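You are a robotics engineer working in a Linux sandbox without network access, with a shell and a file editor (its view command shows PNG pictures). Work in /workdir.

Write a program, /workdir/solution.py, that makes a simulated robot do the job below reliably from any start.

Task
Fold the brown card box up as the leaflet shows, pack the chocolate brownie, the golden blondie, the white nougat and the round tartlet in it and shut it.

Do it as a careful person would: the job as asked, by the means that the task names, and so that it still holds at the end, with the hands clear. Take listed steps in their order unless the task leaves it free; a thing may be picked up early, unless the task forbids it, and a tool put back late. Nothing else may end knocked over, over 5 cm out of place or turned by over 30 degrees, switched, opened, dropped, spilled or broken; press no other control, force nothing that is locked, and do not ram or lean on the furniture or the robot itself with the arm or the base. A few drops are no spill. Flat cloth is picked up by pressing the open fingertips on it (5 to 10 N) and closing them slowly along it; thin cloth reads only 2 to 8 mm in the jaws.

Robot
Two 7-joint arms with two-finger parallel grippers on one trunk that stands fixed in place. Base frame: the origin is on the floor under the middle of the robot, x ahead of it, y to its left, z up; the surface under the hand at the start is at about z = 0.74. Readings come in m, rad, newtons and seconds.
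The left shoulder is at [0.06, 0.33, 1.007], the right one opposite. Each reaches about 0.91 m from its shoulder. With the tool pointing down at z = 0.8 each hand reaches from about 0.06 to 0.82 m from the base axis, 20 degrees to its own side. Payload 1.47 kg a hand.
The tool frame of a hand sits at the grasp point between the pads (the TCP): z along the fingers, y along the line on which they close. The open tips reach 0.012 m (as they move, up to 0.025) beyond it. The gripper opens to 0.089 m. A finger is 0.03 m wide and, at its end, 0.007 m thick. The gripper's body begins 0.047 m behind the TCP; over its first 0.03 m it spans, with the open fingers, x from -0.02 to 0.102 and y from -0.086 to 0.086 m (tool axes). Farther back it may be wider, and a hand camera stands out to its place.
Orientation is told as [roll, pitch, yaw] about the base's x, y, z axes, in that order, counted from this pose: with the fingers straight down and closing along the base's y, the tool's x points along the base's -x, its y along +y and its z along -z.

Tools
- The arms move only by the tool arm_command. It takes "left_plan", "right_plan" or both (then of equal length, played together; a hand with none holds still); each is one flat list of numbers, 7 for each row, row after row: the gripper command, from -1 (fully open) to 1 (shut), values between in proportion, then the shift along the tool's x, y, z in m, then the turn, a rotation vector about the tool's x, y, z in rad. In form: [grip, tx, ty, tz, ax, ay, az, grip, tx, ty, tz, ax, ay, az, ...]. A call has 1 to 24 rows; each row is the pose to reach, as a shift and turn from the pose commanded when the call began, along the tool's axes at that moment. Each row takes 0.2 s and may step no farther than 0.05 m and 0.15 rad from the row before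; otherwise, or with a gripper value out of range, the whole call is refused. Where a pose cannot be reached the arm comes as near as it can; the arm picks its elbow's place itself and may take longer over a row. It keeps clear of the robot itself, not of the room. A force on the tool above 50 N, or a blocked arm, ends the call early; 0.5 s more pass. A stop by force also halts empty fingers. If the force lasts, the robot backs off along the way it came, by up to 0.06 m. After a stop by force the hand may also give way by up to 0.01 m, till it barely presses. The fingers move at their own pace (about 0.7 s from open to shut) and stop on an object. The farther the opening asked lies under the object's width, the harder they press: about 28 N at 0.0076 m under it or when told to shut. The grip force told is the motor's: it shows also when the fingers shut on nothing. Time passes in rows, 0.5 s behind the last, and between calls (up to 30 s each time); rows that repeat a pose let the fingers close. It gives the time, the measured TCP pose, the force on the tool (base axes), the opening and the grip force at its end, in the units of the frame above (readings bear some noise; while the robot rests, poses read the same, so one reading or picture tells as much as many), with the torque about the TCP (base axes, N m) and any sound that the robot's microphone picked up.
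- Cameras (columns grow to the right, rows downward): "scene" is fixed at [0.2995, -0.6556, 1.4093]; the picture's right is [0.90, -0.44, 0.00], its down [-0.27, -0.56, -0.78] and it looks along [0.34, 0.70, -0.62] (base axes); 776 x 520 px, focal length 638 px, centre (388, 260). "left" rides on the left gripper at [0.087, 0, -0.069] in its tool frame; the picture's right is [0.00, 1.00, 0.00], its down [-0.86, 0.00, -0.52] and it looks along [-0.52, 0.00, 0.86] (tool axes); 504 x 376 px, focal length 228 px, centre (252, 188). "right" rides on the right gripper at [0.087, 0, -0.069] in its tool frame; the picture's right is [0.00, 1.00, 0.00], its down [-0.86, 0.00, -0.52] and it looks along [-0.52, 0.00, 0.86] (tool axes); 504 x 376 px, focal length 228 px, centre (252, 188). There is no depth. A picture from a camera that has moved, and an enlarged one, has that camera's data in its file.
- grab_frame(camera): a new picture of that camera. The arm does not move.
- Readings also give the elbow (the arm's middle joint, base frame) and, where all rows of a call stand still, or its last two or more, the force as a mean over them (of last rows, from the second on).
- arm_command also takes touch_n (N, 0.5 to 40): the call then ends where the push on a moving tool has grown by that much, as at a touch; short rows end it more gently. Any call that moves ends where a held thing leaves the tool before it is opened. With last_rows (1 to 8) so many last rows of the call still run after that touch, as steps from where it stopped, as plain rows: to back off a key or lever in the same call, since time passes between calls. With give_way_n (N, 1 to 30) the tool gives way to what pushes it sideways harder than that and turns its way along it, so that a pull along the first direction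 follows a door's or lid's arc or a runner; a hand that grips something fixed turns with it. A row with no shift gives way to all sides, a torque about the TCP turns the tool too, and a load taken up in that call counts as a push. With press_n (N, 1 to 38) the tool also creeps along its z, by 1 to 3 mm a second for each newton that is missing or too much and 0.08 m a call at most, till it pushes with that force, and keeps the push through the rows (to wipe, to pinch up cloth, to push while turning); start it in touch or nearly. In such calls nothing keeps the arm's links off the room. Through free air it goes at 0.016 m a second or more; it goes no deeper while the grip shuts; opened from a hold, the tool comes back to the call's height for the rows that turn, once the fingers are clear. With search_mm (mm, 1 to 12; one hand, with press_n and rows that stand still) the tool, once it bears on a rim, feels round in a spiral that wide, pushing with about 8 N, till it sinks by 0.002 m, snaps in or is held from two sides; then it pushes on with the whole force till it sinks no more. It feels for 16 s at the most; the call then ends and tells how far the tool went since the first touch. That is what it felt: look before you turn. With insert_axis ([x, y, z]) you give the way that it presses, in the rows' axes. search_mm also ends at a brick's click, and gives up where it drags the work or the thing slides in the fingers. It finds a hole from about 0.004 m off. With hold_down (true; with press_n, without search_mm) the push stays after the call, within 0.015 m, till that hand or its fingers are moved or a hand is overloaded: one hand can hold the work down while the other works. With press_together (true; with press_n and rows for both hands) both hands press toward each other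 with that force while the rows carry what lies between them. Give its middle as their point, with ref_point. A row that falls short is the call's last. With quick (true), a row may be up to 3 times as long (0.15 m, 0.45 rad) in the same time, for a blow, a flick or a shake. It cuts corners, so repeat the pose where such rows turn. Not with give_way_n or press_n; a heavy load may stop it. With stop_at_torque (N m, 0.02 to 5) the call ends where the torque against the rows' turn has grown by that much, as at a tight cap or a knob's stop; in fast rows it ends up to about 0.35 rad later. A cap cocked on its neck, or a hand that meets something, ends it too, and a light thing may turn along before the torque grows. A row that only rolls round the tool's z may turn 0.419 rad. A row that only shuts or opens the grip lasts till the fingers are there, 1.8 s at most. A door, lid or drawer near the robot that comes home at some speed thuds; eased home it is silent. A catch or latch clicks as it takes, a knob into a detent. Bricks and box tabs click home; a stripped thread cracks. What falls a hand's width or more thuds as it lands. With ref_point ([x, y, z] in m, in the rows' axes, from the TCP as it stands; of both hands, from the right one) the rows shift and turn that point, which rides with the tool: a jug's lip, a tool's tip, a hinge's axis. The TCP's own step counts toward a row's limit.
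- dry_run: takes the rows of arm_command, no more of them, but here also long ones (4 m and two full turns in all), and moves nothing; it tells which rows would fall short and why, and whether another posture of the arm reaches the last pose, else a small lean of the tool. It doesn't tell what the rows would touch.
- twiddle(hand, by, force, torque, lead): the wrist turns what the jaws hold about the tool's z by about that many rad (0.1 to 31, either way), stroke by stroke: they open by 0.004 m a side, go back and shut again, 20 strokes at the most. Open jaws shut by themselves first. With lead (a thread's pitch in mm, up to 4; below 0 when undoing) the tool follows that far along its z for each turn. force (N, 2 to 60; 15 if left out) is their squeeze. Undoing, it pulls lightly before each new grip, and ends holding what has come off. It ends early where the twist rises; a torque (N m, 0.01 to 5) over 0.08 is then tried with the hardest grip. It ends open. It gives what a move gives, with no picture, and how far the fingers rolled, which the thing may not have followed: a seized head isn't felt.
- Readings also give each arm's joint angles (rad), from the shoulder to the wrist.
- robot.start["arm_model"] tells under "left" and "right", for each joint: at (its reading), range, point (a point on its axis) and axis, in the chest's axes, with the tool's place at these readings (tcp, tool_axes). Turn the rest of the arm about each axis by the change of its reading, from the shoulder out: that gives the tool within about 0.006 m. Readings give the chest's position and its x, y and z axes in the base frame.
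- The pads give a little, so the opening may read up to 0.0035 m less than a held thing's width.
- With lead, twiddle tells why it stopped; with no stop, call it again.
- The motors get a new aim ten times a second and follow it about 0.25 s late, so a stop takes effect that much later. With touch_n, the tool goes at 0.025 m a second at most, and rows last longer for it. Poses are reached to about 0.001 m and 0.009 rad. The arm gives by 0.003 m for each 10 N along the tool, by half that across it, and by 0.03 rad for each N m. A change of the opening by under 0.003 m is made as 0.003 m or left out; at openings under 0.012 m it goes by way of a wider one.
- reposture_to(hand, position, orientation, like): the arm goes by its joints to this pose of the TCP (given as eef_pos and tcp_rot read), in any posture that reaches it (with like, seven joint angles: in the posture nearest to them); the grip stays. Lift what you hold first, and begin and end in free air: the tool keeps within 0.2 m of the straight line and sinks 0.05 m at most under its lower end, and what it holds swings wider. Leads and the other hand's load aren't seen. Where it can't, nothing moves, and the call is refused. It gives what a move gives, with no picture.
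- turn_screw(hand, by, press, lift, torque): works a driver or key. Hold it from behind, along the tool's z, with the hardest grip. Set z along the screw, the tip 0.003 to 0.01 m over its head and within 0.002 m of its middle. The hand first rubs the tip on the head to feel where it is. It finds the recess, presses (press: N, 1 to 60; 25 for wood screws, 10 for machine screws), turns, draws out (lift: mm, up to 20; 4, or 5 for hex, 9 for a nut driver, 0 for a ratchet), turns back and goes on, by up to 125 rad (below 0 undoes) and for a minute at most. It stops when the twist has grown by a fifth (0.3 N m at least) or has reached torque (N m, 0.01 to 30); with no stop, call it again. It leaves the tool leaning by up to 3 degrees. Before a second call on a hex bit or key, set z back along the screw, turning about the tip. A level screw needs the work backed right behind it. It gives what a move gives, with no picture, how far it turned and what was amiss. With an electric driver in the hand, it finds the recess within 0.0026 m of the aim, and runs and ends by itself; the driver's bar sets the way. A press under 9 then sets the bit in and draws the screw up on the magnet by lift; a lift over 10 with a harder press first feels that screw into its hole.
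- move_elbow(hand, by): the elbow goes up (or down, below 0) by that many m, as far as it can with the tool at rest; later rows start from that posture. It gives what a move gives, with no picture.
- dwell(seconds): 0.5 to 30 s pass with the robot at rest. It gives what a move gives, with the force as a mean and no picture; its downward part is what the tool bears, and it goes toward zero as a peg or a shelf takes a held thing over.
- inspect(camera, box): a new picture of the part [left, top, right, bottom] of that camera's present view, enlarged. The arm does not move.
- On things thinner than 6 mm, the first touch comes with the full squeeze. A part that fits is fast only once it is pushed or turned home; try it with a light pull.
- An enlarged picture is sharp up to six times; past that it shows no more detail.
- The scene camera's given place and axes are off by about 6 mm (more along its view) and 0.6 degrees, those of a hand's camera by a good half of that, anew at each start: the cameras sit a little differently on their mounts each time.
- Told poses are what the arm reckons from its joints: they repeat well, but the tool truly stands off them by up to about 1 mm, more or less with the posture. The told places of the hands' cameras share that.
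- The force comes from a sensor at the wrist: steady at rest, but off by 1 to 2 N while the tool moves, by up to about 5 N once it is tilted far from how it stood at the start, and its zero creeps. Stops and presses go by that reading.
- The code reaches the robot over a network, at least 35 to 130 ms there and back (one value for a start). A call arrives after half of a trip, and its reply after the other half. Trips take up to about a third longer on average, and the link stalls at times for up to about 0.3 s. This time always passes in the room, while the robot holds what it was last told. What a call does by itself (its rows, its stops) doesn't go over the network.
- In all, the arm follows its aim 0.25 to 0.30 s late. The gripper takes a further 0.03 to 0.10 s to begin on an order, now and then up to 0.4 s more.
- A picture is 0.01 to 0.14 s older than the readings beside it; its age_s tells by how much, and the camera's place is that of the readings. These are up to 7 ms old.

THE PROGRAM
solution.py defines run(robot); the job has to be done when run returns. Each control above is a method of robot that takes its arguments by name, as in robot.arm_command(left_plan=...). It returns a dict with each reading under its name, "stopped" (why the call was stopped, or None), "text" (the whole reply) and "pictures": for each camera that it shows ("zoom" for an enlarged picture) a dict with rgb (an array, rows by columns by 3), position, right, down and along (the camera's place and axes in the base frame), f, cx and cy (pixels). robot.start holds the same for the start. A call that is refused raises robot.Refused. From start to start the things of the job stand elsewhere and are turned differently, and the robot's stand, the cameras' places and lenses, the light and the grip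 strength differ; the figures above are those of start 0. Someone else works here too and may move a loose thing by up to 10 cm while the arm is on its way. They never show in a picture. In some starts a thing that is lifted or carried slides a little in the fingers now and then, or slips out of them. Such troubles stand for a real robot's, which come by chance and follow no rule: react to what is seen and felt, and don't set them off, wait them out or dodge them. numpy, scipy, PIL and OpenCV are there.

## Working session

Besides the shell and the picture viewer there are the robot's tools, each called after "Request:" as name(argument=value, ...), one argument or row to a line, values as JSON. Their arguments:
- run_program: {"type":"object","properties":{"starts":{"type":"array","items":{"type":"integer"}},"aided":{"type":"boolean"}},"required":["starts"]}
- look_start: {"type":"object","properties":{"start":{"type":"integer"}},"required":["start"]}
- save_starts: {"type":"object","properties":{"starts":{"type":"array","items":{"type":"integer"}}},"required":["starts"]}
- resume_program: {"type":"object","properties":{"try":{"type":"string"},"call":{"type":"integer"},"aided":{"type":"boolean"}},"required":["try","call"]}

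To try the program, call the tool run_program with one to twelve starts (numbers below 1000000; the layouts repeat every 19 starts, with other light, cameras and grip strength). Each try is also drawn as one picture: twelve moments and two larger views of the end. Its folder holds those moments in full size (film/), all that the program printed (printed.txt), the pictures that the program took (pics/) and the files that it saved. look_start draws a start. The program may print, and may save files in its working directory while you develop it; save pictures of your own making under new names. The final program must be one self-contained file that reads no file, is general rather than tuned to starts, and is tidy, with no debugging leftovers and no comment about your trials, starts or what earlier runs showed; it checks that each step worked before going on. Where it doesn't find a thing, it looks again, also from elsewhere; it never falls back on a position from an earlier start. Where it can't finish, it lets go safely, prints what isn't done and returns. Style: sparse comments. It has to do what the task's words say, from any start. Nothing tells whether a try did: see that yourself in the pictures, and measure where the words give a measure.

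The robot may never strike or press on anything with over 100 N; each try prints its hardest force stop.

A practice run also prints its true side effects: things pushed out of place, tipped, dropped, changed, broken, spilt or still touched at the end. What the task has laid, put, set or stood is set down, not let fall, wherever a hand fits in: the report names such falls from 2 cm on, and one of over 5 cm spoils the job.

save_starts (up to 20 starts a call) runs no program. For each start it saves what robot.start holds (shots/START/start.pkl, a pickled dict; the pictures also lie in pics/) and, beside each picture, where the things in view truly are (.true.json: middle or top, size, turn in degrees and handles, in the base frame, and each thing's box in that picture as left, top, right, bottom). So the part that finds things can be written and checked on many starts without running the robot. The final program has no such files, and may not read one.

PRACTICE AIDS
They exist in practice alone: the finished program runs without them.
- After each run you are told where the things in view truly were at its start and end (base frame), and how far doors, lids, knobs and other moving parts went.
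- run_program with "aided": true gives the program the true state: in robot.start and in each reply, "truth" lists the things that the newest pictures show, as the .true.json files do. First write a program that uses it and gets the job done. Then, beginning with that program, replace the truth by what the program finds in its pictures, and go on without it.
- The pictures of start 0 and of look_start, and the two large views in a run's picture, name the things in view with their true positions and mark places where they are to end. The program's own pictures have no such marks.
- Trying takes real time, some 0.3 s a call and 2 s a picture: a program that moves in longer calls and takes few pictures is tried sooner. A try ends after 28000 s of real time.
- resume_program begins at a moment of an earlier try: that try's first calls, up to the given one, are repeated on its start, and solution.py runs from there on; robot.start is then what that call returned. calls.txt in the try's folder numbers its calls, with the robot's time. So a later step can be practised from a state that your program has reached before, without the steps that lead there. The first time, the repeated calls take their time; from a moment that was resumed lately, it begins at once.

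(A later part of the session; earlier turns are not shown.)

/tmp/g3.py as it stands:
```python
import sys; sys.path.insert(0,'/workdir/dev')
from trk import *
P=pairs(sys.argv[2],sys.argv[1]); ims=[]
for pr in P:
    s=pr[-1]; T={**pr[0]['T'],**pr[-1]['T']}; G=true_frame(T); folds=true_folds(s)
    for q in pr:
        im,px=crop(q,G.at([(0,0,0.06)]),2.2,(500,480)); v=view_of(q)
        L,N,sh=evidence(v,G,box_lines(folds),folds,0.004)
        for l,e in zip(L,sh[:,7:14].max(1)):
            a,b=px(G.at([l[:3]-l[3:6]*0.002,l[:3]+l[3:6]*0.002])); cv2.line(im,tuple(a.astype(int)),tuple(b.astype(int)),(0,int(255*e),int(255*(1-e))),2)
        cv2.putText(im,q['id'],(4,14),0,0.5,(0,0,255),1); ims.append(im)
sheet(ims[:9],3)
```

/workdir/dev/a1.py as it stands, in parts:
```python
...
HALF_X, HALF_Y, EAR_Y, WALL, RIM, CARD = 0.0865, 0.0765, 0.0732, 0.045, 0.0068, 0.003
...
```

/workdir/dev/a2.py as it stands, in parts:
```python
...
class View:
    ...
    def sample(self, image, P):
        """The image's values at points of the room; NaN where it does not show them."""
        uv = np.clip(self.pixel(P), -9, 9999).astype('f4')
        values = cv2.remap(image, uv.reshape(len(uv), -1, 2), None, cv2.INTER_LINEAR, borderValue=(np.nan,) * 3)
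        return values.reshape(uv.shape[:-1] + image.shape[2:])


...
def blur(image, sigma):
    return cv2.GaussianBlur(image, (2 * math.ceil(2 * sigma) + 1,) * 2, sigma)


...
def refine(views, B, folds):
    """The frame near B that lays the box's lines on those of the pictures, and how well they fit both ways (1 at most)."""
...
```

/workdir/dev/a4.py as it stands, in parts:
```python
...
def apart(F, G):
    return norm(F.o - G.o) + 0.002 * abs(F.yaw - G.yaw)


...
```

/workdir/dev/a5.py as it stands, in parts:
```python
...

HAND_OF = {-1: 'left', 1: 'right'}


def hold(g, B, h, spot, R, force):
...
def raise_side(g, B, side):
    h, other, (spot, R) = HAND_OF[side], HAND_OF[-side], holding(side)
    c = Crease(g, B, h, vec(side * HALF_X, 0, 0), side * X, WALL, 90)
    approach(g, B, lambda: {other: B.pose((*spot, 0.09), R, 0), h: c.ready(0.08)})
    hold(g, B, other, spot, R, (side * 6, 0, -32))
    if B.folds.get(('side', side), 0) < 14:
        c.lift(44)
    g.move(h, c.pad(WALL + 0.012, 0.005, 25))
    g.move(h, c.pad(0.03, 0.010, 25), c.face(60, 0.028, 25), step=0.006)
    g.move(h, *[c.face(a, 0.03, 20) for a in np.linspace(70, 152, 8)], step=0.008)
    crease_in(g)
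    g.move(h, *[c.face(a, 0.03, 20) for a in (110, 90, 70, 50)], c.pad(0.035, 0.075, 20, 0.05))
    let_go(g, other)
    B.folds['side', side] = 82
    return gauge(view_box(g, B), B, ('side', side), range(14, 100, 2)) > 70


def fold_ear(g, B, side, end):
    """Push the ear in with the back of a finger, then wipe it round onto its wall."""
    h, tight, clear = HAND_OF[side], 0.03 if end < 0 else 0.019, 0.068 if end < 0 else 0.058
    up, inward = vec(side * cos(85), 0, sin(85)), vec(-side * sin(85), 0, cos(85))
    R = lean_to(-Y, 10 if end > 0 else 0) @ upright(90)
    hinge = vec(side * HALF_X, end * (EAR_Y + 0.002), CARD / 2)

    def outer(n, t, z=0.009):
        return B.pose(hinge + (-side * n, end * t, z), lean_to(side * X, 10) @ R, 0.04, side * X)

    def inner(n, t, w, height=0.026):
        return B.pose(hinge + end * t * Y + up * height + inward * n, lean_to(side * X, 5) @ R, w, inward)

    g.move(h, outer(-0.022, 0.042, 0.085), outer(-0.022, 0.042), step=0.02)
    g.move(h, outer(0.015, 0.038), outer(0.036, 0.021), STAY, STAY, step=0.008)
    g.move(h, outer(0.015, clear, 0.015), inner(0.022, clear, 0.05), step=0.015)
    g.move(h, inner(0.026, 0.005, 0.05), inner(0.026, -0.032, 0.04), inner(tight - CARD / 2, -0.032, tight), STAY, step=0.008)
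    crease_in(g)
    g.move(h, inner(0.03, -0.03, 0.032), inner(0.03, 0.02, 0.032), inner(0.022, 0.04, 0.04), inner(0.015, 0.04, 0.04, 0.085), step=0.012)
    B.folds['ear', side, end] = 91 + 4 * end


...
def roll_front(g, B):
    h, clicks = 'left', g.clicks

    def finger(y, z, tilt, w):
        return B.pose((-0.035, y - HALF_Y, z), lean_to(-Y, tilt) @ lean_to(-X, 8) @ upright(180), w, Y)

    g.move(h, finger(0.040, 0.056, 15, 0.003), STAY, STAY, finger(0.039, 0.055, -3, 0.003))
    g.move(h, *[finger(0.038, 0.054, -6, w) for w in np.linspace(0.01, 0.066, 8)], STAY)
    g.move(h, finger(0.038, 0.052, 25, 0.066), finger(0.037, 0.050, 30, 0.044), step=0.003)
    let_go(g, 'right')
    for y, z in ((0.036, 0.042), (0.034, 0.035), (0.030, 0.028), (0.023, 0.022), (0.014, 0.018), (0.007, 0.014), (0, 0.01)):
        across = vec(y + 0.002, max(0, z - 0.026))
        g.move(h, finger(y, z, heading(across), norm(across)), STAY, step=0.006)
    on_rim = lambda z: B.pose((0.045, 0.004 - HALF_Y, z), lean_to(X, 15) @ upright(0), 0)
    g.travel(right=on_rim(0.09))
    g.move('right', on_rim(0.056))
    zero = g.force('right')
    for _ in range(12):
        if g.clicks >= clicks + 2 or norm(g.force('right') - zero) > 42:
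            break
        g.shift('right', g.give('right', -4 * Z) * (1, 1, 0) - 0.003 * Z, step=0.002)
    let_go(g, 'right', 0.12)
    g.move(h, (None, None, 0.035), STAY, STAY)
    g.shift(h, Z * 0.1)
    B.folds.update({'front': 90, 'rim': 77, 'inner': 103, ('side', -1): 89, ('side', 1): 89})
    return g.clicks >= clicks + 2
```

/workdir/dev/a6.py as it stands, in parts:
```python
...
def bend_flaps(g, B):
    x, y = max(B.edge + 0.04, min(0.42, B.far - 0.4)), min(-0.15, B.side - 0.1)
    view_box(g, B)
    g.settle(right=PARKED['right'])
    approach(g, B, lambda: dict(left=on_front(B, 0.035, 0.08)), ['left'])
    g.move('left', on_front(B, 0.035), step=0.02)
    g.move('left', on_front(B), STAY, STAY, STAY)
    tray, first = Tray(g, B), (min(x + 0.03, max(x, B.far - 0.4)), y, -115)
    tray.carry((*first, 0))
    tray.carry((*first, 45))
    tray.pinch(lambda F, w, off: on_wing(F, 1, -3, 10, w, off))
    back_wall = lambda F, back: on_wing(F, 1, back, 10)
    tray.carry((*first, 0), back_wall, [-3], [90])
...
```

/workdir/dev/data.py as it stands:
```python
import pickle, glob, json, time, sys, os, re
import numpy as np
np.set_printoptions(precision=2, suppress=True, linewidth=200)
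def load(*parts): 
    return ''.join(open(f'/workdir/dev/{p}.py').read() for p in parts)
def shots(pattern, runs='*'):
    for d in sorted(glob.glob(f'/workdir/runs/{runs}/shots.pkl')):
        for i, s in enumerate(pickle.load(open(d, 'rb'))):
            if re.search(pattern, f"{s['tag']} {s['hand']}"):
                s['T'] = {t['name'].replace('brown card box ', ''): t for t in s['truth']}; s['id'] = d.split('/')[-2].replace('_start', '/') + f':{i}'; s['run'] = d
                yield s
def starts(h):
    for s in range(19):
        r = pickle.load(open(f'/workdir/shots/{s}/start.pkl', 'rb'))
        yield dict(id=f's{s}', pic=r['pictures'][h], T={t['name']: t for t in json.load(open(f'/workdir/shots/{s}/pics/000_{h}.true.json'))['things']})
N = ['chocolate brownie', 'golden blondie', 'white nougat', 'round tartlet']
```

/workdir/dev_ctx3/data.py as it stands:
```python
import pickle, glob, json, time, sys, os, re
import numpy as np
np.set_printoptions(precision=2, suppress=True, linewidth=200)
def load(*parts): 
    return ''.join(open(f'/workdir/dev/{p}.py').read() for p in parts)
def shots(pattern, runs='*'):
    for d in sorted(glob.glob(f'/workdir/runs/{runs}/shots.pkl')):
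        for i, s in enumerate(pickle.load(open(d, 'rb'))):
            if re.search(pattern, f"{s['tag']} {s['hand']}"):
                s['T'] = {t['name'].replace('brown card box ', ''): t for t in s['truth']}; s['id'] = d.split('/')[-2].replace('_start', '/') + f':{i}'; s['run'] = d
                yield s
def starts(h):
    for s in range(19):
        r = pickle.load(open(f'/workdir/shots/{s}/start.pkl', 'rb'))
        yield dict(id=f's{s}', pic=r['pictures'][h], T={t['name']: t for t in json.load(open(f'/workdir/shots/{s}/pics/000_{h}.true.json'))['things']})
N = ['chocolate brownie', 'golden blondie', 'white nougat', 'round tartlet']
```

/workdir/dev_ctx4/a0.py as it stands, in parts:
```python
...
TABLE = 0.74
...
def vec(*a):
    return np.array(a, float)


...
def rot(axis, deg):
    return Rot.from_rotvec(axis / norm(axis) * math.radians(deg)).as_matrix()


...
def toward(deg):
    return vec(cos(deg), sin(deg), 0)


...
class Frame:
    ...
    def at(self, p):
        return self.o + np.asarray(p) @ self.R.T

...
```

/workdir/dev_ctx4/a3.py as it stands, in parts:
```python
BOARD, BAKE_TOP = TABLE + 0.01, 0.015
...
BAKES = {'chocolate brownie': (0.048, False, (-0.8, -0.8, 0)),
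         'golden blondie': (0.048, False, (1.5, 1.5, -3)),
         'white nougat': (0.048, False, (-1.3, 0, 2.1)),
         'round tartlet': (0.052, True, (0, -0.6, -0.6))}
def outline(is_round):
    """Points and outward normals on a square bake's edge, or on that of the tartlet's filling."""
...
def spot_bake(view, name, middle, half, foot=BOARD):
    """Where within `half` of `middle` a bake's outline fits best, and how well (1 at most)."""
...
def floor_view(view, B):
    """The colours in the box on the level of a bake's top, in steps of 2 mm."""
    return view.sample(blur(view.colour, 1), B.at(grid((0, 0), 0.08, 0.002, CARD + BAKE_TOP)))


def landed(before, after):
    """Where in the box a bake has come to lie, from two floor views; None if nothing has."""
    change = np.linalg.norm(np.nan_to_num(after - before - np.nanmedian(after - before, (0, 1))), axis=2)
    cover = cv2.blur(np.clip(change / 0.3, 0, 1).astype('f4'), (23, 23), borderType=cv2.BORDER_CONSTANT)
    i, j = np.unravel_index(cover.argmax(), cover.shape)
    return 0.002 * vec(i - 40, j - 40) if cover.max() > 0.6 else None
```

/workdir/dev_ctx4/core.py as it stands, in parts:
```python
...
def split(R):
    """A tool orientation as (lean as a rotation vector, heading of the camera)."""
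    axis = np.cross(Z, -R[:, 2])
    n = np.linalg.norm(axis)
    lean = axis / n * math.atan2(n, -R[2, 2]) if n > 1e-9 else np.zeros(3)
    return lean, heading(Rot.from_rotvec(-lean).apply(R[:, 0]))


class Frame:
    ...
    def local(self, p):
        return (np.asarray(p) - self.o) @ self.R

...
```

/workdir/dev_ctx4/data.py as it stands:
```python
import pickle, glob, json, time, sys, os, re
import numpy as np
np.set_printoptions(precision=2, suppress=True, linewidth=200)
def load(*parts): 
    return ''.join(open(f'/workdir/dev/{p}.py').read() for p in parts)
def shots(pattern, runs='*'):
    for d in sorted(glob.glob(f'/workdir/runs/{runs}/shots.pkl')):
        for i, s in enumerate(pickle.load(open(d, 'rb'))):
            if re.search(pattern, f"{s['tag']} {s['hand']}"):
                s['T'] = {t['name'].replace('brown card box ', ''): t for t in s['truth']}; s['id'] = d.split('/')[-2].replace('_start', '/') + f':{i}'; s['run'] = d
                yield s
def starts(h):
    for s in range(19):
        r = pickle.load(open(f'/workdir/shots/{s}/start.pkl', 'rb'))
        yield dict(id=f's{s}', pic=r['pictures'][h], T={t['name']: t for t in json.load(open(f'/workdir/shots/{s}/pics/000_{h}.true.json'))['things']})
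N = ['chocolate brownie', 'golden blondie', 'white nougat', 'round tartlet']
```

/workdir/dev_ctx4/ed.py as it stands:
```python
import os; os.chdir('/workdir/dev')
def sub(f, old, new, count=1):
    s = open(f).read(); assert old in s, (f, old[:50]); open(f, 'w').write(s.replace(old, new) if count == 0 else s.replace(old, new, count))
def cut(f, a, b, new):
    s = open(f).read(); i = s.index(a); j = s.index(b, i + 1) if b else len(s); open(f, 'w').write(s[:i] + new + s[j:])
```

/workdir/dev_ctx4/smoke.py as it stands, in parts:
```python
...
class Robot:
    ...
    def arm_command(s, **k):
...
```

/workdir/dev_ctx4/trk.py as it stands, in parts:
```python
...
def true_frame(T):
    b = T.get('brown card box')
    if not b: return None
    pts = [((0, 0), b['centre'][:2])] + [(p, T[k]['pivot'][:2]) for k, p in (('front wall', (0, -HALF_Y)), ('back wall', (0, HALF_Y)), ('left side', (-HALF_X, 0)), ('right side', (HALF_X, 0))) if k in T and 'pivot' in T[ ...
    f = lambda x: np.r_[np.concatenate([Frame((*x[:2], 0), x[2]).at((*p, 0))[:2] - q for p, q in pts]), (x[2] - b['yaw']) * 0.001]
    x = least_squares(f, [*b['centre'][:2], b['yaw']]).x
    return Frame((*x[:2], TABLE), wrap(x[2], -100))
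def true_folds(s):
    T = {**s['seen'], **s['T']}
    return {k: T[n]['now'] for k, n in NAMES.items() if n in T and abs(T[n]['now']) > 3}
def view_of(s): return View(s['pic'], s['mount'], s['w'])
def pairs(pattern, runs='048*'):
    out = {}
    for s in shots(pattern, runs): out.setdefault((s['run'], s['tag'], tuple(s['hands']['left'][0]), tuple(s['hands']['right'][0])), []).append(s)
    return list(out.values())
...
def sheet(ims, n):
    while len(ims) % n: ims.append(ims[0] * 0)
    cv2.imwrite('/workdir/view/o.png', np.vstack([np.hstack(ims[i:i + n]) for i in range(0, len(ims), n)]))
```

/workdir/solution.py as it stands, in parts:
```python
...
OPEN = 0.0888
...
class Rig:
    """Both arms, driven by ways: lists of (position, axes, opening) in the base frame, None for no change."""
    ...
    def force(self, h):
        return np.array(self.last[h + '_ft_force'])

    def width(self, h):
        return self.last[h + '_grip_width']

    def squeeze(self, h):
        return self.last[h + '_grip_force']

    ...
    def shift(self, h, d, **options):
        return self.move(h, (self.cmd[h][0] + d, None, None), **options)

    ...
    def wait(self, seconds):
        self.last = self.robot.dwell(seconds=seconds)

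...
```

```bash
cd /workdir/dev; python3 - <<'E'
from ed import *
sub('a5.py', "    B.folds['side', side] = 82\n", "    B.folds['side', side] = UNSURE\n")
sub('a5.py', "    B.folds['ear', side, end] = 91 + 4 * end\n", "")
sub('a5.py', "HAND_OF = {-1: 'left', 1: 'right'}\n", "HAND_OF = {-1: 'left', 1: 'right'}\nUNSURE = 45\n")
sub('a5.py', "('side', -1): 89, ('side', 1): 89})", "('side', -1): 89, ('side', 1): 89, ('ear', -1, -1): 90, ('ear', 1, -1): 90})")
E
cat > /tmp/g4.py <<'E'
import sys; sys.path.insert(0,'/workdir/dev')
from trk import *
exec(open('/workdir/dev/a4.py').read())
P=pairs(r'^\d+ approach',sys.argv[1] if len(sys.argv)>1 else '050*')
rng=np.random.default_rng(0); R={}
for pr in P:
    vs=[view_of(s) for s in pr]; s=pr[-1]; T={**s['seen'],**pr[0]['T'],**pr[-1]['T']}; G=true_frame(T); folds=true_folds(s)
    F,fit=refine(vs,G,folds); w=[]
    for k in range(8):
        a=rng.uniform(0,360); C=Frame(G.o+toward(a)*rng.uniform(0.015,0.08),G.yaw+rng.uniform(-5,5)); H,f=refine(vs,C,folds); w.append(f*(apart(H,C)<0.008))
    R.setdefault(s['tag'].split()[0],[]).append(f"{apart(F,G)*1000:.1f} f{fit:.2f} ({max(w):.2f})")
for k,v in R.items(): print(k,*v,sep=' | ')
E
python3 /tmp/g4.py
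```

```text
1 | 1.3 f0.83 (0.25) | 1.1 f0.84 (0.00) | 2.0 f0.84 (0.27) | 1.7 f0.85 (0.08)
2 | 2.5 f0.71 (0.20) | 1.3 f0.82 (0.19) | 1.5 f0.68 (0.23) | 0.5 f0.72 (0.10)
3 | 1.0 f0.67 (0.07) | 1.4 f0.78 (0.18) | 2.0 f0.72 (0.19) | 1.4 f0.64 (0.08) | 1.4 f0.78 (0.28)
4 | 1.6 f0.70 (0.09) | 1.0 f0.66 (0.06) | 1.0 f0.67 (0.15)
5 | 1.4 f0.71 (0.07) | 1.6 f0.76 (0.11) | 1.4 f0.72 (0.07)
6 | 1.7 f0.25 (0.25) | 1.3 f0.36 (0.21) | 1.7 f0.24 (0.15)
11 | 1.8 f0.75 (0.20) | 1.6 f0.82 (0.11) | 1.2 f0.63 (0.08)
12 | 2.1 f0.73 (0.08) | 1.5 f0.73 (0.21) | 1.5 f0.59 (0.27)
13 | 2.8 f0.74 (0.17) | 0.4 f0.86 (0.13) | 0.8 f0.75 (0.21)
```

```bash
cd /workdir/dev; sed -i 's/T={\*\*pr\[0\]/T={**s["seen"],**pr[0]/; s/,2.2,(500,480))/,float(sys.argv[3]) if len(sys.argv)>3 else 2.2,(500,380))/' /tmp/g3.py; python3 /tmp/g3.py '050*' '^6 approach' 1
```

```text
(no output)
```

View /workdir/view/o.png

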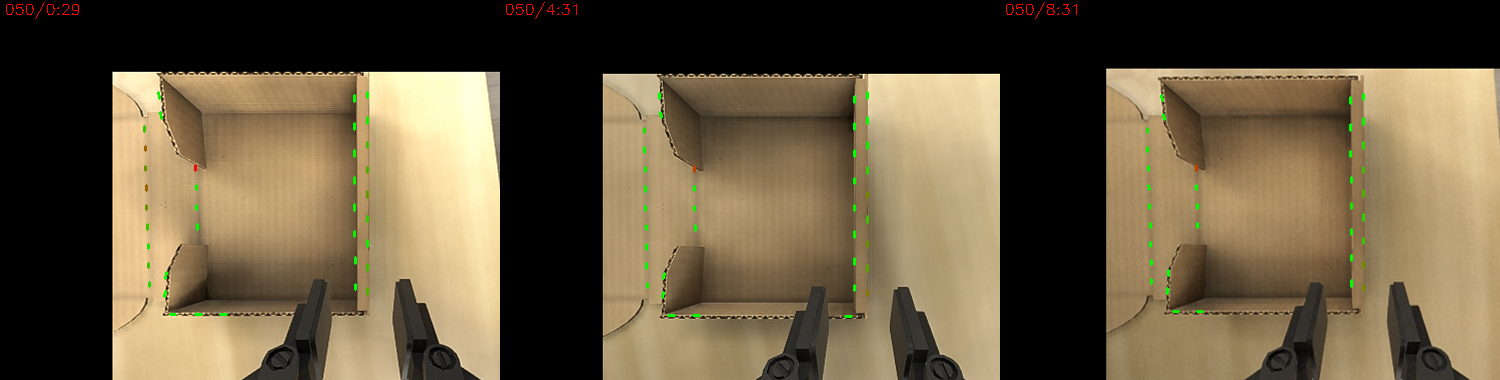

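```bash
cd /workdir; sed -i 's/left=on_front(B, 0.035, 0.08)/left=on_front(B, 0.035, 0.11)/' dev/a6.py; for s in 4 0; do awk '/^== 7/,/^== 9/' runs/050_start$s/trace.txt | grep -v "^STATE\|^JOINTS\|view_box" | sed -E 's/ +/ /g' | cut -c1-210 | head -42; echo; done; grep -h "left the tool" runs/050_start4/calls.txt | head -3 | cut -c1-600
```

```text
== 7 packing the chocolate brownie call 272 t=487 bw=40 fw=90 iw=104 lbe=95 lfe=90 llw=54 ls=89 lf=70 rbe=94 rfe=90 rlw=54 rs=89 wt=75 [0.495, -0.189, 0.741] -95.0
273 hover_over:1077<reach_round:1094 
275 reach_round:1095<pack_bake:1106 
276 reach_round:1096<pack_bake:1106 
 bottom f0.58 seen 0.5 true 0.5
278 pack_bake:1108 brownie[0.402,0.3,0.761]-36/0 |l[0,0,1] w44.3 g1.5
279 pack_bake:1108 |l[0,0,1] w42.1 g2.1 !! stopped in row 4 (left hand): the held thing left the tool; the commanded pose is now the 
280 pack_bake:1108 |l[0,0,1] w41.8 g1.4
281 pack_bake:1108 |l[0,0,2] w39.2 g5.9 !! stopped in row 4 (left hand): the held thing left the tool; the commanded pose is now the 
282 pack_bake:1108 |l[0,0,2] w38.2 g2.0
283 pack_bake:1108 |l[0,0,0] w37.1 g1.1 !! stopped in row 4 (left hand): the held thing left the tool; the commanded pose is now the 
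284 pack_bake:1108 brownie[0.402,0.298,0.76]-36/0 |l[0,0,1] w34.9 g2.7
285 pack_bake:1108 |l[0,0,1] w32.8 g5.1
286 pack_bake:1111 brownie[0.403,0.299,0.811]-36/0 |l[0,0,0] w32.8 g5.0
287 pack_bake:1114 brownie[0.525,-0.226,0.812]-5/6 |l[0,0,0] w32.8 g4.4
289 pack_bake:1117 brownie[0.525,-0.225,0.801]-5/6 |l[0,0,0] w32.8 g4.4
290 pack_bake:1118 brownie[0.526,-0.226,0.758]-5/6 |l[0,0,0] w32.8 g4.8
291 pack_bake:1119 brownie[0.525,-0.225,0.753]-5/0
292 pack_bake:1120 
 landed [24. 34.] true [33. 31.]
== 8 packing the golden blondie call 296 t=521 bw=40 fw=90 iw=104 lbe=95 lfe=90 llw=54 ls=89 lf=70 rbe=94 rfe=90 rlw=54 rs=89 wt=75 [0.495, -0.189, 0.741] -95.0
297 hover_over:1077<reach_round:1094 
299 reach_round:1095<pack_bake:1106 
300 reach_round:1096<pack_bake:1106 
 bottom f0.69 seen 0.3 true 1.0
302 pack_bake:1108 blondie[0.47,0.242,0.76]-47/0 tartlet[0.53,0.311,0.76]-40/0 nougat[0.461,0.369,0.76]-43/0 |l[0,0,0] w43.6 g1.8
303 pack_bake:1108 |l[0,0,0] w42.1 g0.8 !! stopped in row 4 (left hand): the held thing left the tool; the commanded pose is now the 
304 pack_bake:1108 |l[0,0,0] w41.8 g1.2
305 pack_bake:1108 |l[0,0,1] w39.6 g2.9 !! stopped in row 4 (left hand): the held thing left the tool; the commanded pose is now the 
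306 pack_bake:1108 |l[0,-1,2] w40.0 g6.0 !! stopped in row 1 (left hand): the held thing left the tool; the commanded pose is now the 
307 pack_bake:1108 |l[0,0,1] w38.5 g2.2
308 pack_bake:1108 |l[0,0,1] w37.1 g1.3 !! stopped in row 4 (left hand): the held thing left the tool; the commanded pose is now the 
309 pack_bake:1108 |l[0,0,1] w34.9 g2.0
310 pack_bake:1108 |l[0,0,1] w35.3 g7.7 !! stopped in row 4 (left hand): the held thing left the tool; the commanded pose is now the 
311 pack_bake:1108 blondie[0.47,0.24,0.76]-47/0 |l[0,0,1] w32.8 g2.8 !! stopped in row 1 (left hand): the held thing left the tool; the commanded pose is now the 
312 pack_bake:1108 |l[0,0,1] w32.4 g1.9
313 pack_bake:1111 blondie[0.471,0.241,0.811]-47/0 |l[0,0,0] w32.4 g1.5
314 pack_bake:1114 blondie[0.531,-0.16,0.812]-5/6 |l[0,0,0] w32.4 g1.2
316 pack_bake:1117 blondie[0.531,-0.159,0.802]-5/6 |l[0,0,1] w32.4 g1.9
317 pack_bake:1118 blondie[0.531,-0.16,0.759]-5/6 |l[0,0,0] w32.4 g1.5
318 pack_bake:1119 blondie[0.531,-0.158,0.753]-5/0
319 pack_bake:1120 

== 7 packing the chocolate brownie call 227 t=443 bw=40 fw=90 iw=105 lbe=95 lfe=90 llw=54 ls=89 lf=70 rbe=94 rfe=90 rlw=54 rs=89 wt=74 [0.498, -0.185, 0.741] -95.0
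228 hover_over:1077<reach_round:1094 
230 reach_round:1095<pack_bake:1106 
231 reach_round:1096<pack_bake:1106 
 bottom f0.64 seen 0.3 true 1.9
233 pack_bake:1108 brownie[0.664,0.175,0.762]150/1 |l[0,0,1] w44.5 g1.8
234 pack_bake:1108 |l[0,0,1] w42.0 g3.7
235 pack_bake:1111 brownie[0.664,0.175,0.812]150/1 |l[0,-1,0] w42.0 g3.6
236 pack_bake:1114 brownie[0.527,-0.224,0.814]175/6 |l[0,0,0] w42.0 g3.7
238 pack_bake:1117 brownie[0.527,-0.223,0.804]175/6 |l[1,0,1] w42.0 g3.5
239 pack_bake:1118 brownie[0.527,-0.223,0.76]175/6 |l[0,0,0] w42.0 g3.5
240 pack_bake:1119 brownie[0.527,-0.224,0.753]176/0
241 pack_bake:1120 
 landed [28. 32.] true [34. 32.]
== 8 packing the golden blondie call 245 t=469 bw=40 fw=90 iw=105 lbe=95 lfe=90 llw=54 ls=89 lf=70 rbe=94 rfe=90 rlw=54 rs=89 wt=74 [0.498, -0.185, 0.741] -95.0
246 hover_over:1077<reach_round:1094 
248 reach_round:1095<pack_bake:1106 
249 reach_round:1096<pack_bake:1106 
 bottom f0.67 seen 0.7 true 2.4
251 pack_bake:1108 blondie[0.589,0.222,0.762]142/0 |l[0,0,0] w44.5 g1.7
252 pack_bake:1108 |l[0,0,0] w42.0 g4.0
253 pack_bake:1111 blondie[0.588,0.223,0.812]142/0 |l[1,0,0] w42.0 g4.0
254 pack_bake:1114 blondie[0.533,-0.156,0.813]176/6 |l[0,0,0] w42.0 g4.1
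256 pack_bake:1117 blondie[0.532,-0.157,0.804]176/6 |l[0,0,0] w42.0 g3.5
257 pack_bake:1118 blondie[0.532,-0.156,0.759]176/6 |l[0,0,0] w42.0 g3.7
258 pack_bake:1119 blondie[0.532,-0.155,0.753]175/0
259 pack_bake:1120 
 landed [-56. 32.] true [-34. 32.]
== 9 packing the white nougat call 263 t=495 bw=40 fw=90 iw=105 lbe=95 lfe=90 llw=54 ls=89 lf=70 rbe=94 rfe=90 rlw=54 rs=89 wt=74 [0.498, -0.185, 0.741] -95.0
```

```bash
cd /workdir; sed -n '279,283p' runs/050_start4/calls.txt | cut -c1-400; ls runs/050_start4; for d in runs/04[789]_start* runs/050_start*; do echo "## $d"; grep -h "pack_bake" $d/trace.txt | grep -v "view_box\|locate\|reach_round\|hover" | grep -o " w[0-9.]* g[0-9.]*\( !! stopped in row [0-9]*\)\?" | sed 's/ !! stopped in row /!/; s/ g/\//' | tr -d '\n' | cut -c1-900; echo; done
```

```text
279 497.0 s arm_command
280 497.8 s arm_command
281 499.3 s arm_command
282 500.1 s arm_command
283 501.7 s arm_command
calls.txt
film
film.png
pics
printed.txt
shots.pkl
solution.py
trace.txt
## runs/047_start1

## runs/047_start2

## runs/047_start3

## runs/047_start4

## runs/048_start1
 w44.8/1.8 w42.9/2.1 w40.3/5.4 w40.3/4.8 w40.3/4.8 w40.3/4.4 w40.3/4.2 w44.4/1.2 w42.5/2.6 w40.3/4.8 w40.3/5.2 w40.3/4.8 w40.3/4.4 w40.3/4.5 w44.4/1.0 w42.5/2.6 w40.3/5.0 w40.3/4.4 w40.3/4.5 w40.3/5.2 w40.3/5.3 w45.9/1.6 w43.7/3.9 w43.7/3.4 w43.7/2.8 w43.7/3.1 w43.7/4.0

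## runs/048_start10
 w44.9/1.5 w42.0/3.8 w42.0/3.8 w42.0/3.8 w42.0/4.2 w42.0/3.2 w44.4/1.4 w42.0/3.5 w42.0/3.2 w42.0/4.6 w42.0/3.4 w42.0/4.1 w44.9/1.1 w42.0/3.4 w42.0/3.5 w42.0/3.2 w42.0/3.9 w42.0/3.8 w48.7/0.8 w46.1/3.0 w46.1/2.5 w46.1/3.0 w46.1/3.0 w46.1/3.1

## runs/048_start16
 w44.5/0.9 w42.3/2.3 w40.3/4.4 w40.3/4.6 w40.3/3.9 w40.3/4.5 w40.3/4.4 w44.5/1.0 w42.3/2.6 w40.0/4.8 w40.0/4.5 w40.0/4.2 w40.0/4.5 w40.0/4.2 w42.3/2.6 w40.3/4.8 w40.3/4.4 w40.3/4.3 w40.3/4.6 w40.3/4.4 w48.4/1.0 w46.5/1.3 w44.0/3.1 w44.0/3.2 w44.0/3.5 w44.0/3.2 w44.0/2.9

## runs/048_start8
 w44.4/1.6 w42.3/2.7 w39.6/5.4 w39.6/5.9 w39.6/4.9 w39.6/4.2 w39.9/4.9 w43.5/0.6 w43.2/4.3

## runs/049_start0

## runs/049_start12

## runs/049_start2

## runs/049_start4

## runs/049_start8

## runs/050_start0
 w44.5/1.8 w42.0/3.7 w42.0/3.6 w42.0/3.7 w42.0/3.5 w42.0/3.5 w44.5/1.7 w42.0/4.0 w42.0/4.0 w42.0/4.1 w42.0/3.5 w42.0/3.7 w44.5/1.8 w41.7/3.4 w41.7/2.6 w41.7/4.2 w41.7/4.2 w41.7/3.3 w49.3/1.1!4 w49.3/1.0 w45.6/2.8 w44.0/4.0 w44.0/3.9 w44.0/3.6 w44.0/4.3 w44.0/3.7

## runs/050_start12

## runs/050_start4
 w44.3/1.5 w42.1/2.1!4 w41.8/1.4 w39.2/5.9!4 w38.2/2.0 w37.1/1.1!4 w34.9/2.7 w32.8/5.1 w32.8/5.0 w32.8/4.4 w32.8/4.4 w32.8/4.8 w43.6/1.8 w42.1/0.8!4 w41.8/1.2 w39.6/2.9!4 w40.0/6.0!1 w38.5/2.2 w37.1/1.3!4 w34.9/2.0 w35.3/7.7!4 w32.8/2.8!1 w32.4/1.9 w32.4/1.5 w32.4/1.2 w32.4/1.9 w32.4/1.5 w44.3/1.0 w44.3/0.8!4 w40.3/3.1 w40.3/2.7 w40.3/2.2 w40.3/2.8 w40.3/2.3 w48.2/0.9 w46.4/1.4!4 w46.4/1.6 w49.7/1.5!4 w41.8/5.0 w41.8/4.0 w41.8/4.0 w41.8/4.3 w41.8/3.7

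## runs/050_start8
 w44.4/1.3 w42.0/3.4 w42.0/3.1 w42.0/3.0 w42.0/3.1 w42.0/2.9 w44.7/2.0 w42.0/3.1 w42.0/3.0 w42.0/2.6 w42.0/2.8 w42.0/3.3 w44.4/0.8 w42.0/2.8 w39.9/4.7 w39.9/4.8 w39.9/4.5 w39.9/4.4 w39.9/4.8 w48.3/0.8 w45.6/2.7 w43.5/3.7 w43.5/3.6 w43.5/4.4 w43.5/4.0 w43.5/4.0
grep: runs/047_start1/trace.txt: No such file or directory
grep: runs/047_start2/trace.txt: No such file or directory
grep: runs/047_start3/trace.txt: No such file or directory
grep: runs/047_start4/trace.txt: No such file or directory
```

```bash
cd /workdir; cat dev/a[0-6].py > solution.py; cat >> solution.py <<'E'

def run(robot):
    g = Rig(robot); g.cmd['left'][2] = 0.066
    def show(t):
        T = {x['name']: x for x in g.last.get('truth', [])}; b = T.get('chocolate brownie', {})
        print(t, 'w%.1f g%.1f' % (g.width('left') * 1000, g.squeeze('left')), np.round(g.force('left'), 1), b.get('centre'), b.get('size'), b.get('yaw'), b.get('tilt'), (g.last['stopped'] or '')[:20])
    show('start')
    def call(ws):
        g.last = robot.arm_command(left_plan=[x for w in ws for x in (1 - 2 * w / OPEN, 0, 0, 0, 0, 0, 0)]); g.cmd['left'][2] = ws[-1]
    call([0.056, 0.052, 0.048, 0.0445, 0.041, 0.041, 0.041]); show('close')
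    for i in range(8):
        g.wait(0.5); show('wait')
    call([0.041] * 2); show('again')
    g.shift('left', Z * 0.01); show('up')
    for i in range(4):
        g.wait(0.5); show('wait')
    g.shift('left', Z * 0.03); show('up')
    g.shift('left', -Z * 0.04); show('down')
E
```

```text
(no output)
```

Request:
resume_program(
  try="050_start4",
  call=277,
  aided=true,
)

```text
start 4: the program ran to its end; ended at 513 s after 17 calls; force stops 0; side effects: bake board is still touched; brownie is still touched; picture: runs/051_start4/film.png
truly, at the start (base frame, m): brown card box middle [0.55, -0.148, 0.741], turned -176.0 degrees; chocolate brownie middle [0.402, 0.298, 0.76], turned -36.0 degrees; brown card box inside top [0.55, -0.15, 0.743], turned -176.0 degrees; golden blondie middle [0.47, 0.24, 0.76], turned -46.0 degrees; white nougat middle [0.459, 0.367, 0.76], turned -43.0 degrees; round tartlet middle [0.528, 0.309, 0.76], turned -40.0 degrees; brown card box right side middle [0.441, -0.155, 0.741], turned to 0.0 degrees (shut 90.0, open 0.0); brown card box right front ear middle [0.435, -0.054, 0.741], turned to -0.0 degrees (shut 90.0, open 0.0); brown card box front wall middle [0.544, -0.049, 0.741], turned to -0.0 degrees (shut 90.0, open 0.0); brown card box wall top middle [0.542, -0.023, 0.741], turned to -0.0 degrees (shut 90.0, open 0.0); brown card box right back ear middle [0.447, -0.254, 0.741], turned to 0.0 degrees (shut 90.0, open 0.0); brown card box inner wall middle [0.54, 0.002, 0.741], turned to 0.0 degrees (shut 90.0, open 0.0); square board middle [0.465, 0.304, 0.745], turned -40.0 degrees; brown card box back wall middle [0.556, -0.247, 0.741], turned to -0.0 degrees (shut 90.0, open 0.0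); brown card box left side middle [0.659, -0.141, 0.741], turned to 0.0 degrees (shut 90.0, open 0.0); brown card box left front ear middle [0.652, -0.04, 0.741], turned to -0.0 degrees (shut 90.0, open 0.0)
truly, at the end (base frame, m): brown card box middle [0.495, -0.189, 0.741], turned -95.0 degrees; chocolate brownie middle [0.403, 0.299, 0.76], turned -36.0 degrees; brown card box inside top [0.497, -0.189, 0.743], turned -95.0 degrees; golden blondie middle [0.471, 0.24, 0.76], turned -46.0 degrees; white nougat middle [0.46, 0.367, 0.76], turned -43.0 degrees; round tartlet middle [0.529, 0.309, 0.76], turned -40.0 degrees; square board middle [0.465, 0.304, 0.745], turned -40.0 degrees; brown card box right side middle [0.487, -0.275, 0.764], turned to 88.8 degrees (shut 90.0, open 0.0); brown card box wall top middle [0.422, -0.182, 0.787], turned to 75.2 degrees (shut 90.0, open 0.0); brown card box inner wall middle [0.426, -0.182, 0.766], turned to 103.6 degrees (shut 90.0, open 0.0); brown card box front wall middle [0.419, -0.182, 0.764], turned to 89.6 degrees (shut 90.0, open 0.0); brown card box back wall middle [0.589, -0.197, 0.756], turned to 40.0 degrees (shut 90.0, open 0.0); brown card box lid middle [0.66, -0.204, 0.817], turned to 0.1 degrees (shut 90.0, open 0.0); brown card box lid flap middle [0.709, -0.209, 0.88], turned to 69.9 degrees (shut 90.0, open 0.0); brown card box left side middle [0.503, -0.102, 0.764], turned to 88.8 degrees (shut 90.0, open 0.0); brown card box left back ear middle [0.572, -0.134, 0.764], turned to 94.7 degrees (shut 90.0, open 0.0)
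truly, parts that move: brown card box right side turns from 90 (shut) to 0 (open) degrees: 0 at the start, 0 to 141 on the way, 88.8 at the end; brown card box right front ear turns from 90 (shut) to 0 (open) degrees: -0 at the start, -13.7 to 148.6 on the way, 89.6 at the end; brown card box front wall turns from 90 (shut) to 0 (open) degrees: -0 at the start, -0.1 to 92.1 on the way, 89.6 at the end; brown card box wall top turns from 90 (shut) to 0 (open) degrees: -0 at the start, -0.1 to 80.3 on the way, 75.2 at the end; brown card box right back ear turns from 90 (shut) to 0 (open) degrees: 0 at the start, -13.7 to 160.2 on the way, 94.2 at the end; brown card box inner wall turns from 90 (shut) to 0 (open) degrees: 0 at the start, 0 to 123.5 on the way, 103.6 at the end; brown card box back wall turns from 90 (shut) to 0 (open) degrees: -0 at the start, -2.1 to 47.1 on the way, 40 at the end; brown card box left side turns from 90 (shut) to 0 (open) degrees: 0 at the start, 0 to 138.8 on the way, 88.8 at the end
start w65.5 g0.1 [-0.3  0.   0.9] [0.402, 0.298, 0.76] [0.048, 0.048, 0.02] -36.0 0 
close w40.3 g2.7 [-3.  -1.  12.3] [0.403, 0.299, 0.76] [0.048, 0.048, 0.02] -36.0 0 
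wait w40.3 g3.0 [-2.9 -0.9 12.4] [0.403, 0.299, 0.76] [0.048, 0.048, 0.02] -36.0 0 
wait w40.3 g2.2 [-3.2 -1.  12.5] [0.403, 0.299, 0.76] [0.048, 0.048, 0.02] -36.0 0 
wait w40.3 g2.3 [-3.  -1.  12.4] [0.403, 0.299, 0.76] [0.048, 0.048, 0.02] -36.0 0 
wait w40.3 g2.7 [-2.9 -1.  12.5] [0.403, 0.299, 0.76] [0.048, 0.048, 0.02] -36.0 0 
wait w40.3 g2.9 [-3.  -1.  12.4] [0.403, 0.299, 0.76] [0.048, 0.048, 0.02] -36.0 0 
wait w40.3 g2.6 [-3.  -0.9 12.4] [0.403, 0.299, 0.76] [0.048, 0.048, 0.02] -36.0 0 
wait w40.3 g3.3 [-3.  -1.  12.6] [0.403, 0.299, 0.76] [0.048, 0.048, 0.02] -36.0 0 
wait w40.3 g2.4 [-3.1 -1.  12.6] [0.403, 0.299, 0.76] [0.048, 0.048, 0.02] -36.0 0 
again w40.3 g2.7 [-3.1 -1.  12.5] [0.403, 0.299, 0.76] [0.048, 0.048, 0.02] -36.0 0 
up w40.3 g2.1 [-0.4 -0.2  0.1] [0.402, 0.298, 0.768] [0.048, 0.048, 0.02] -36.0 0 
wait w40.3 g2.3 [-0.3 -0.1  0.1] [0.403, 0.298, 0.769] [0.048, 0.048, 0.02] -36.0 0 
wait w40.3 g2.7 [-0.3 -0.1  0.1] [0.403, 0.298, 0.769] [0.048, 0.048, 0.02] -36.0 0 
wait w40.3 g2.6 [-0.3 -0.1  0.1] [0.403, 0.298, 0.769] [0.048, 0.048, 0.02] -36.0 0 
wait w40.3 g2.9 [-0.3 -0.1  0.3] [0.403, 0.298, 0.769] [0.048, 0.048, 0.02] -36.0 0 
up w40.3 g2.5 [-0.4  0.2  0.2] [0.402, 0.299, 0.798] [0.048, 0.048, 0.02] -36.0 0 
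down w40.7 g3.1 [-5.  -1.3 10.3] [0.403, 0.299, 0.76] [0.048, 0.048, 0.02] -36.0 0
```

```bash
cd /workdir/dev; cat > /tmp/g5.py <<'E'
import sys; sys.path.insert(0,'/workdir/dev')
from trk import *
prev={}; ims=[]
for s in shots(r'view_box:\d+<(pack_bake|bend_flaps).* left','05*'):
    v=view_of(s); G=true_frame({**s['seen'],**s['T']}); fl=floor_view(v,G); st=int(s['tag'].split()[0])
    if st>=7:
        name=N[st-7]; true=G.local(np.array(s['T'][name]['centre']))[:2]; at=landed(prev[s['run']],fl)
        F,fit=spot_bake(v,name,G.at((*at,0)),0.025,TABLE+CARD); H,f2=spot_bake(v,name,G.o,0.07,TABLE+CARD)
        d=fl-prev[s['run']]; d=np.nan_to_num(d-np.nanmedian(d,(0,1)))
        tone=np.clip(d@np.array(BAKES[name][2]),0,0.6).astype('f4'); c=cv2.blur(tone,(23,23),borderType=cv2.BORDER_CONSTANT)-0.5*cv2.blur(tone,(35,35),borderType=cv2.BORDER_CONSTANT); i,j=np.unravel_index(c.argmax(),c.shape)
        print(s['id'],name[:8],'landed',(at-true)*1000,'spot',(G.local(F.o)[:2]-true)*1000,'f%.2f'%fit,'free',(G.local(H.o)[:2]-true)*1000,'f%.2f'%f2,'tone',(0.002*vec(i-40,j-40)-true)*1000,'%.2f'%c.max())
        ims.append(cv2.resize(np.clip(128+d[...,::-1]*100,0,255).astype('u1').transpose(1,0,2)[::-1],(243,243)))
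    prev[s['run']]=fl
sheet(ims,4)
E
python3 /tmp/g5.py
```

```text
050/0:34 chocolat landed [-6.85 -0.18] spot [2.46 0.6 ] f0.71 free [2.56 0.55] f0.71 tone [17.15 -0.18] 0.35
050/0:38 golden b landed [-23.68  -1.42] spot [2.96 0.13] f0.76 free [-1.7  -0.48] f0.78 tone [4.32 0.58] 0.42
050/0:42 white no landed [-0.87 12.2 ] spot [ 1.88 -0.62] f0.98 free [ 2.01 -0.84] f0.98 tone [-4.87  0.2 ] 0.34
050/0:46 round ta landed [-24.51  -9.29] spot [-30.73 -34.91] f0.43 free [ 1.32 -0.56] f0.95 tone [15.49  6.71] 0.29
050/4:36 chocolat landed [-9.1   0.83] spot [3.78 2.67] f0.48 free [3.77 2.69] f0.47 tone [-13.1    2.83] 0.34
050/4:40 golden b landed [-11.83   2.99] spot [-3.96  1.04] f0.59 free [-3.81  1.33] f0.61 tone [-1.83  0.99] 0.43
050/4:44 white no landed [15.38 14.94] spot [0.01 0.14] f0.95 free [-0.  0.] f0.94 tone [-2.62  0.94] 0.35
050/4:48 round ta landed [-25.26  -7.89] spot [-33.58 -33.76] f0.37 free [-33.37 -33.87] f0.38 tone [-25.26   6.11] 0.31
050/8:36 chocolat landed [-10.13   1.37] spot [1.33 0.35] f0.49 free [15.56 19.68] f0.42 tone [15.87  1.37] 0.34
050/8:40 golden b landed [-21.68   1.08] spot [ 0.67 -2.01] f0.80 free [0.84 0.33] f0.81 tone [0.32 1.08] 0.42
050/8:44 white no landed [-3.22 12.5 ] spot [-0.46  0.02] f0.98 free [-0.46 -0.11] f0.97 tone [-1.22  0.5 ] 0.35
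050/8:48 round ta landed [-26.12  -9.72] spot [-32.1  -33.66] f0.39 free [-1.15  0.17] f0.91 tone [-18.12  -7.72] 0.29
```

View /workdir/view/o.png

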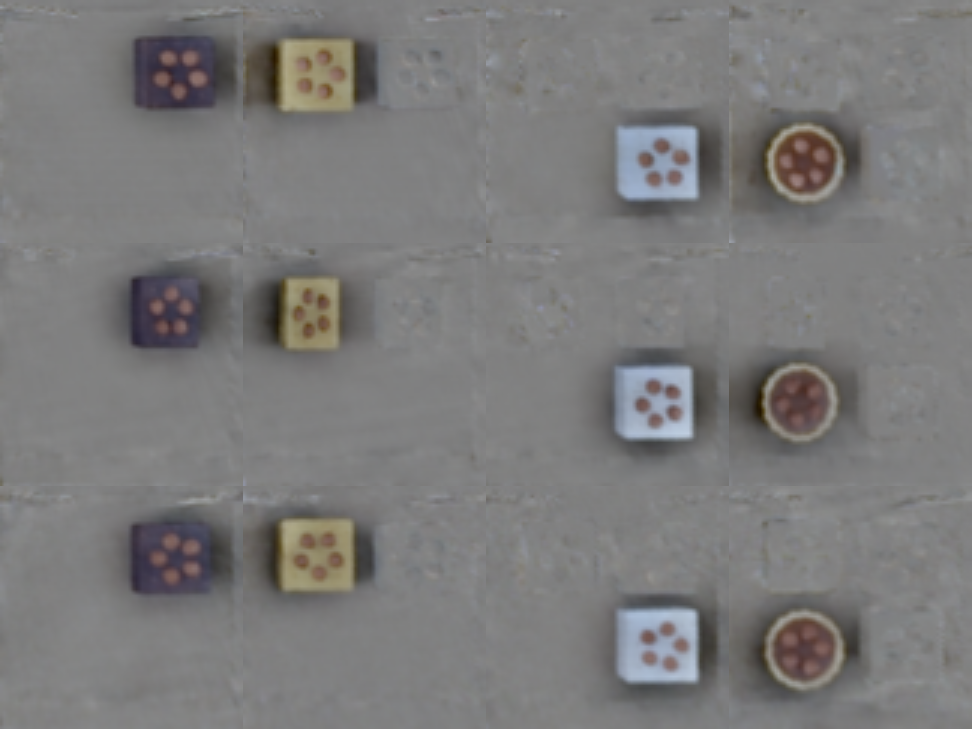

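```bash
cd /workdir/dev; cat > /tmp/g6.py <<'E'
import sys; sys.path.insert(0,'/workdir/dev')
from trk import *
D={}
for s in shots(r'(view_box:\d+<(pack_bake|wings_in:115)|hover_over|overview).* left','0[45]*'):
    v=view_of(s)
    for name in N:
        t=s['T'].get(name)
        if not t or t['tilt']>2: continue
        c=np.array(t['centre']); where='box' if c[2]<0.756 else 'board'
        if s['id'].startswith('050/4') and where=='box': continue
        edge,nor=outline(BAKES[name][1]); R=rot(Z,t['yaw']); P=c-Z*0.01+edge@R.T; Nn=nor@R.T
        P[:,2]+=BAKE_TOP*(BAKES[name][1]|(np.sum(Nn*(v.p-P),-1)<0))
        d=v.sample(v.colour,P-Nn*0.003)-v.sample(v.colour,P+Nn*0.003)
        if np.isfinite(d).all(): D.setdefault((name,where),[]).append(d)
for k,d in sorted(D.items()):
    d=np.array(d); m=np.array(BAKES[k[0]][2]); sc=np.tanh(2*d@m).mean(1)
    print(k,len(d),d.mean((0,1)),'chroma sd',np.std(d[...,0]-d[...,1]).round(2),np.std(d[...,2]-d[...,1]).round(2),'lum sd',d.mean(2).std().round(2),'score',np.percentile(sc,[0,10,50]))
from scipy.optimize import minimize
for name in N:
    f=lambda m: -sum(np.mean(np.tanh(2*np.array(D[name,w])@m)) for w in('box','board'))/2+0.012*m@m
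    m=minimize(f,np.array(BAKES[name][2],float)).x
    print(name,m,[np.percentile(np.tanh(2*np.array(D[name,w])@m).mean(1),[0,10,50]) for w in('box','board')])
E
python3 /tmp/g6.py
```

```text
('chocolate brownie', 'board') 19 [-0.46 -0.51 -0.41] chroma sd 0.04 0.07 lum sd 0.28 score [0.36 0.44 0.89]
('chocolate brownie', 'box') 23 [-0.21 -0.26 -0.13] chroma sd 0.04 0.09 lum sd 0.27 score [-0.09  0.02  0.58]
('golden blondie', 'board') 31 [0.33 0.3  0.06] chroma sd 0.05 0.11 lum sd 0.21 score [0.28 0.67 0.83]
('golden blondie', 'box') 14 [0.55 0.52 0.32] chroma sd 0.07 0.15 lum sd 0.51 score [0.27 0.35 0.72]
('round tartlet', 'board') 43 [-0.43 -0.64 -0.77] chroma sd 0.12 0.21 lum sd 0.44 score [-0.12  0.12  0.89]
('round tartlet', 'box') 4 [-0.36 -0.56 -0.56] chroma sd 0.08 0.11 lum sd 0.49 score [0.33 0.33 0.59]
('white nougat', 'board') 37 [0.4  0.52 0.69] chroma sd 0.05 0.07 lum sd 0.27 score [0.38 0.66 0.93]
('white nougat', 'box') 9 [0.81 0.95 1.15] chroma sd 0.05 0.07 lum sd 0.35 score [0.82 0.83 0.99]
chocolate brownie [-1.29 -1.94  1.24] [array([0.19, 0.32, 0.7 ]), array([0.51, 0.63, 0.96])]
golden blondie [ 1.59  1.2  -1.26] [array([0.42, 0.43, 0.99]), array([0.26, 0.71, 0.92])]
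white nougat [0.38 0.71 1.16] [array([0.8 , 0.92, 1.  ]), array([0.32, 0.65, 0.97])]
round tartlet [ 0.42 -1.29 -0.44] [array([0.36, 0.37, 0.63]), array([-0.07,  0.15,  0.92])]
```

```bash
cd /workdir/dev; cat > /tmp/g5.py <<'E'
import sys; sys.path.insert(0,'/workdir/dev')
from trk import *
prev={}; ims=[]
for s in shots(r'view_box:\d+<(pack_bake|bend_flaps|wings_in:115).* left','05*'):
    v=view_of(s); G=true_frame({**s['seen'],**s['T']}); fl=floor_view(v,G); st=int(s['tag'].split()[0])
    if st>=7:
        name=N[min(3,st-7)]; true=G.local(np.array(s['T'][name]['centre']))[:2]
        d=fl-prev[s['run']]; d=np.nan_to_num(d-np.nanmedian(d,(0,1))); t=''
        ch=d.std(2)
        for k in (0.06,0.1,0.2):
            c=cv2.blur(np.clip(ch/k,0,1).astype('f4'),(23,23),borderType=cv2.BORDER_CONSTANT); i,j=np.unravel_index(c.argmax(),c.shape)
            t+=f' {(0.002*vec(i-40,j-40)-true)*1000} {c.max():.2f}'
        print(s['id'],st,t)
    prev[s['run']]=fl
E
python3 /tmp/g5.py
```

```text
050/0:34 7  [-0.85 -0.18] 0.98 [-0.85 -0.18] 0.77 [-0.85 -0.18] 0.41
050/0:38 8  [-3.68 -1.42] 1.00 [-1.68 -1.42] 1.00 [-3.68  0.58] 0.89
050/0:42 9  [-4.87  2.2 ] 0.97 [-4.87  2.2 ] 0.92 [-0.87  0.2 ] 0.66
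050/0:46 10  [-2.51  0.71] 0.94 [-2.51  0.71] 0.89 [-2.51  0.71] 0.67
050/0:47 11  [1.49 0.71] 0.38 [1.49 0.71] 0.23 [1.49 0.71] 0.11
050/4:36 7  [-5.1   2.83] 0.97 [-5.1   2.83] 0.73 [-5.1   2.83] 0.38
050/4:40 8  [-1.83  0.99] 0.98 [-1.83  0.99] 0.95 [-1.83  0.99] 0.78
050/4:44 9  [-4.62  2.94] 0.97 [-4.62  2.94] 0.91 [-2.62  0.94] 0.57
050/4:48 10  [-5.26  2.11] 0.92 [-5.26  2.11] 0.81 [-5.26  2.11] 0.48
050/4:49 11  [-5.26  0.11] 0.31 [-5.26  0.11] 0.18 [-5.26  0.11] 0.09
050/8:36 7  [-0.13 -0.63] 0.99 [-2.13 -0.63] 0.78 [-2.13 -0.63] 0.41
050/8:40 8  [-3.68 -0.92] 1.00 [-3.68 -0.92] 1.00 [-3.68  1.08] 0.88
050/8:44 9  [-7.22  2.5 ] 0.97 [-7.22  2.5 ] 0.92 [-1.22  0.5 ] 0.59
050/8:48 10  [-2.12  0.28] 0.94 [-2.12  0.28] 0.84 [-4.12  0.28] 0.52
050/8:49 11  [-28.12  82.28] 0.25 [-28.12  82.28] 0.15 [-28.12  82.28] 0.08
```

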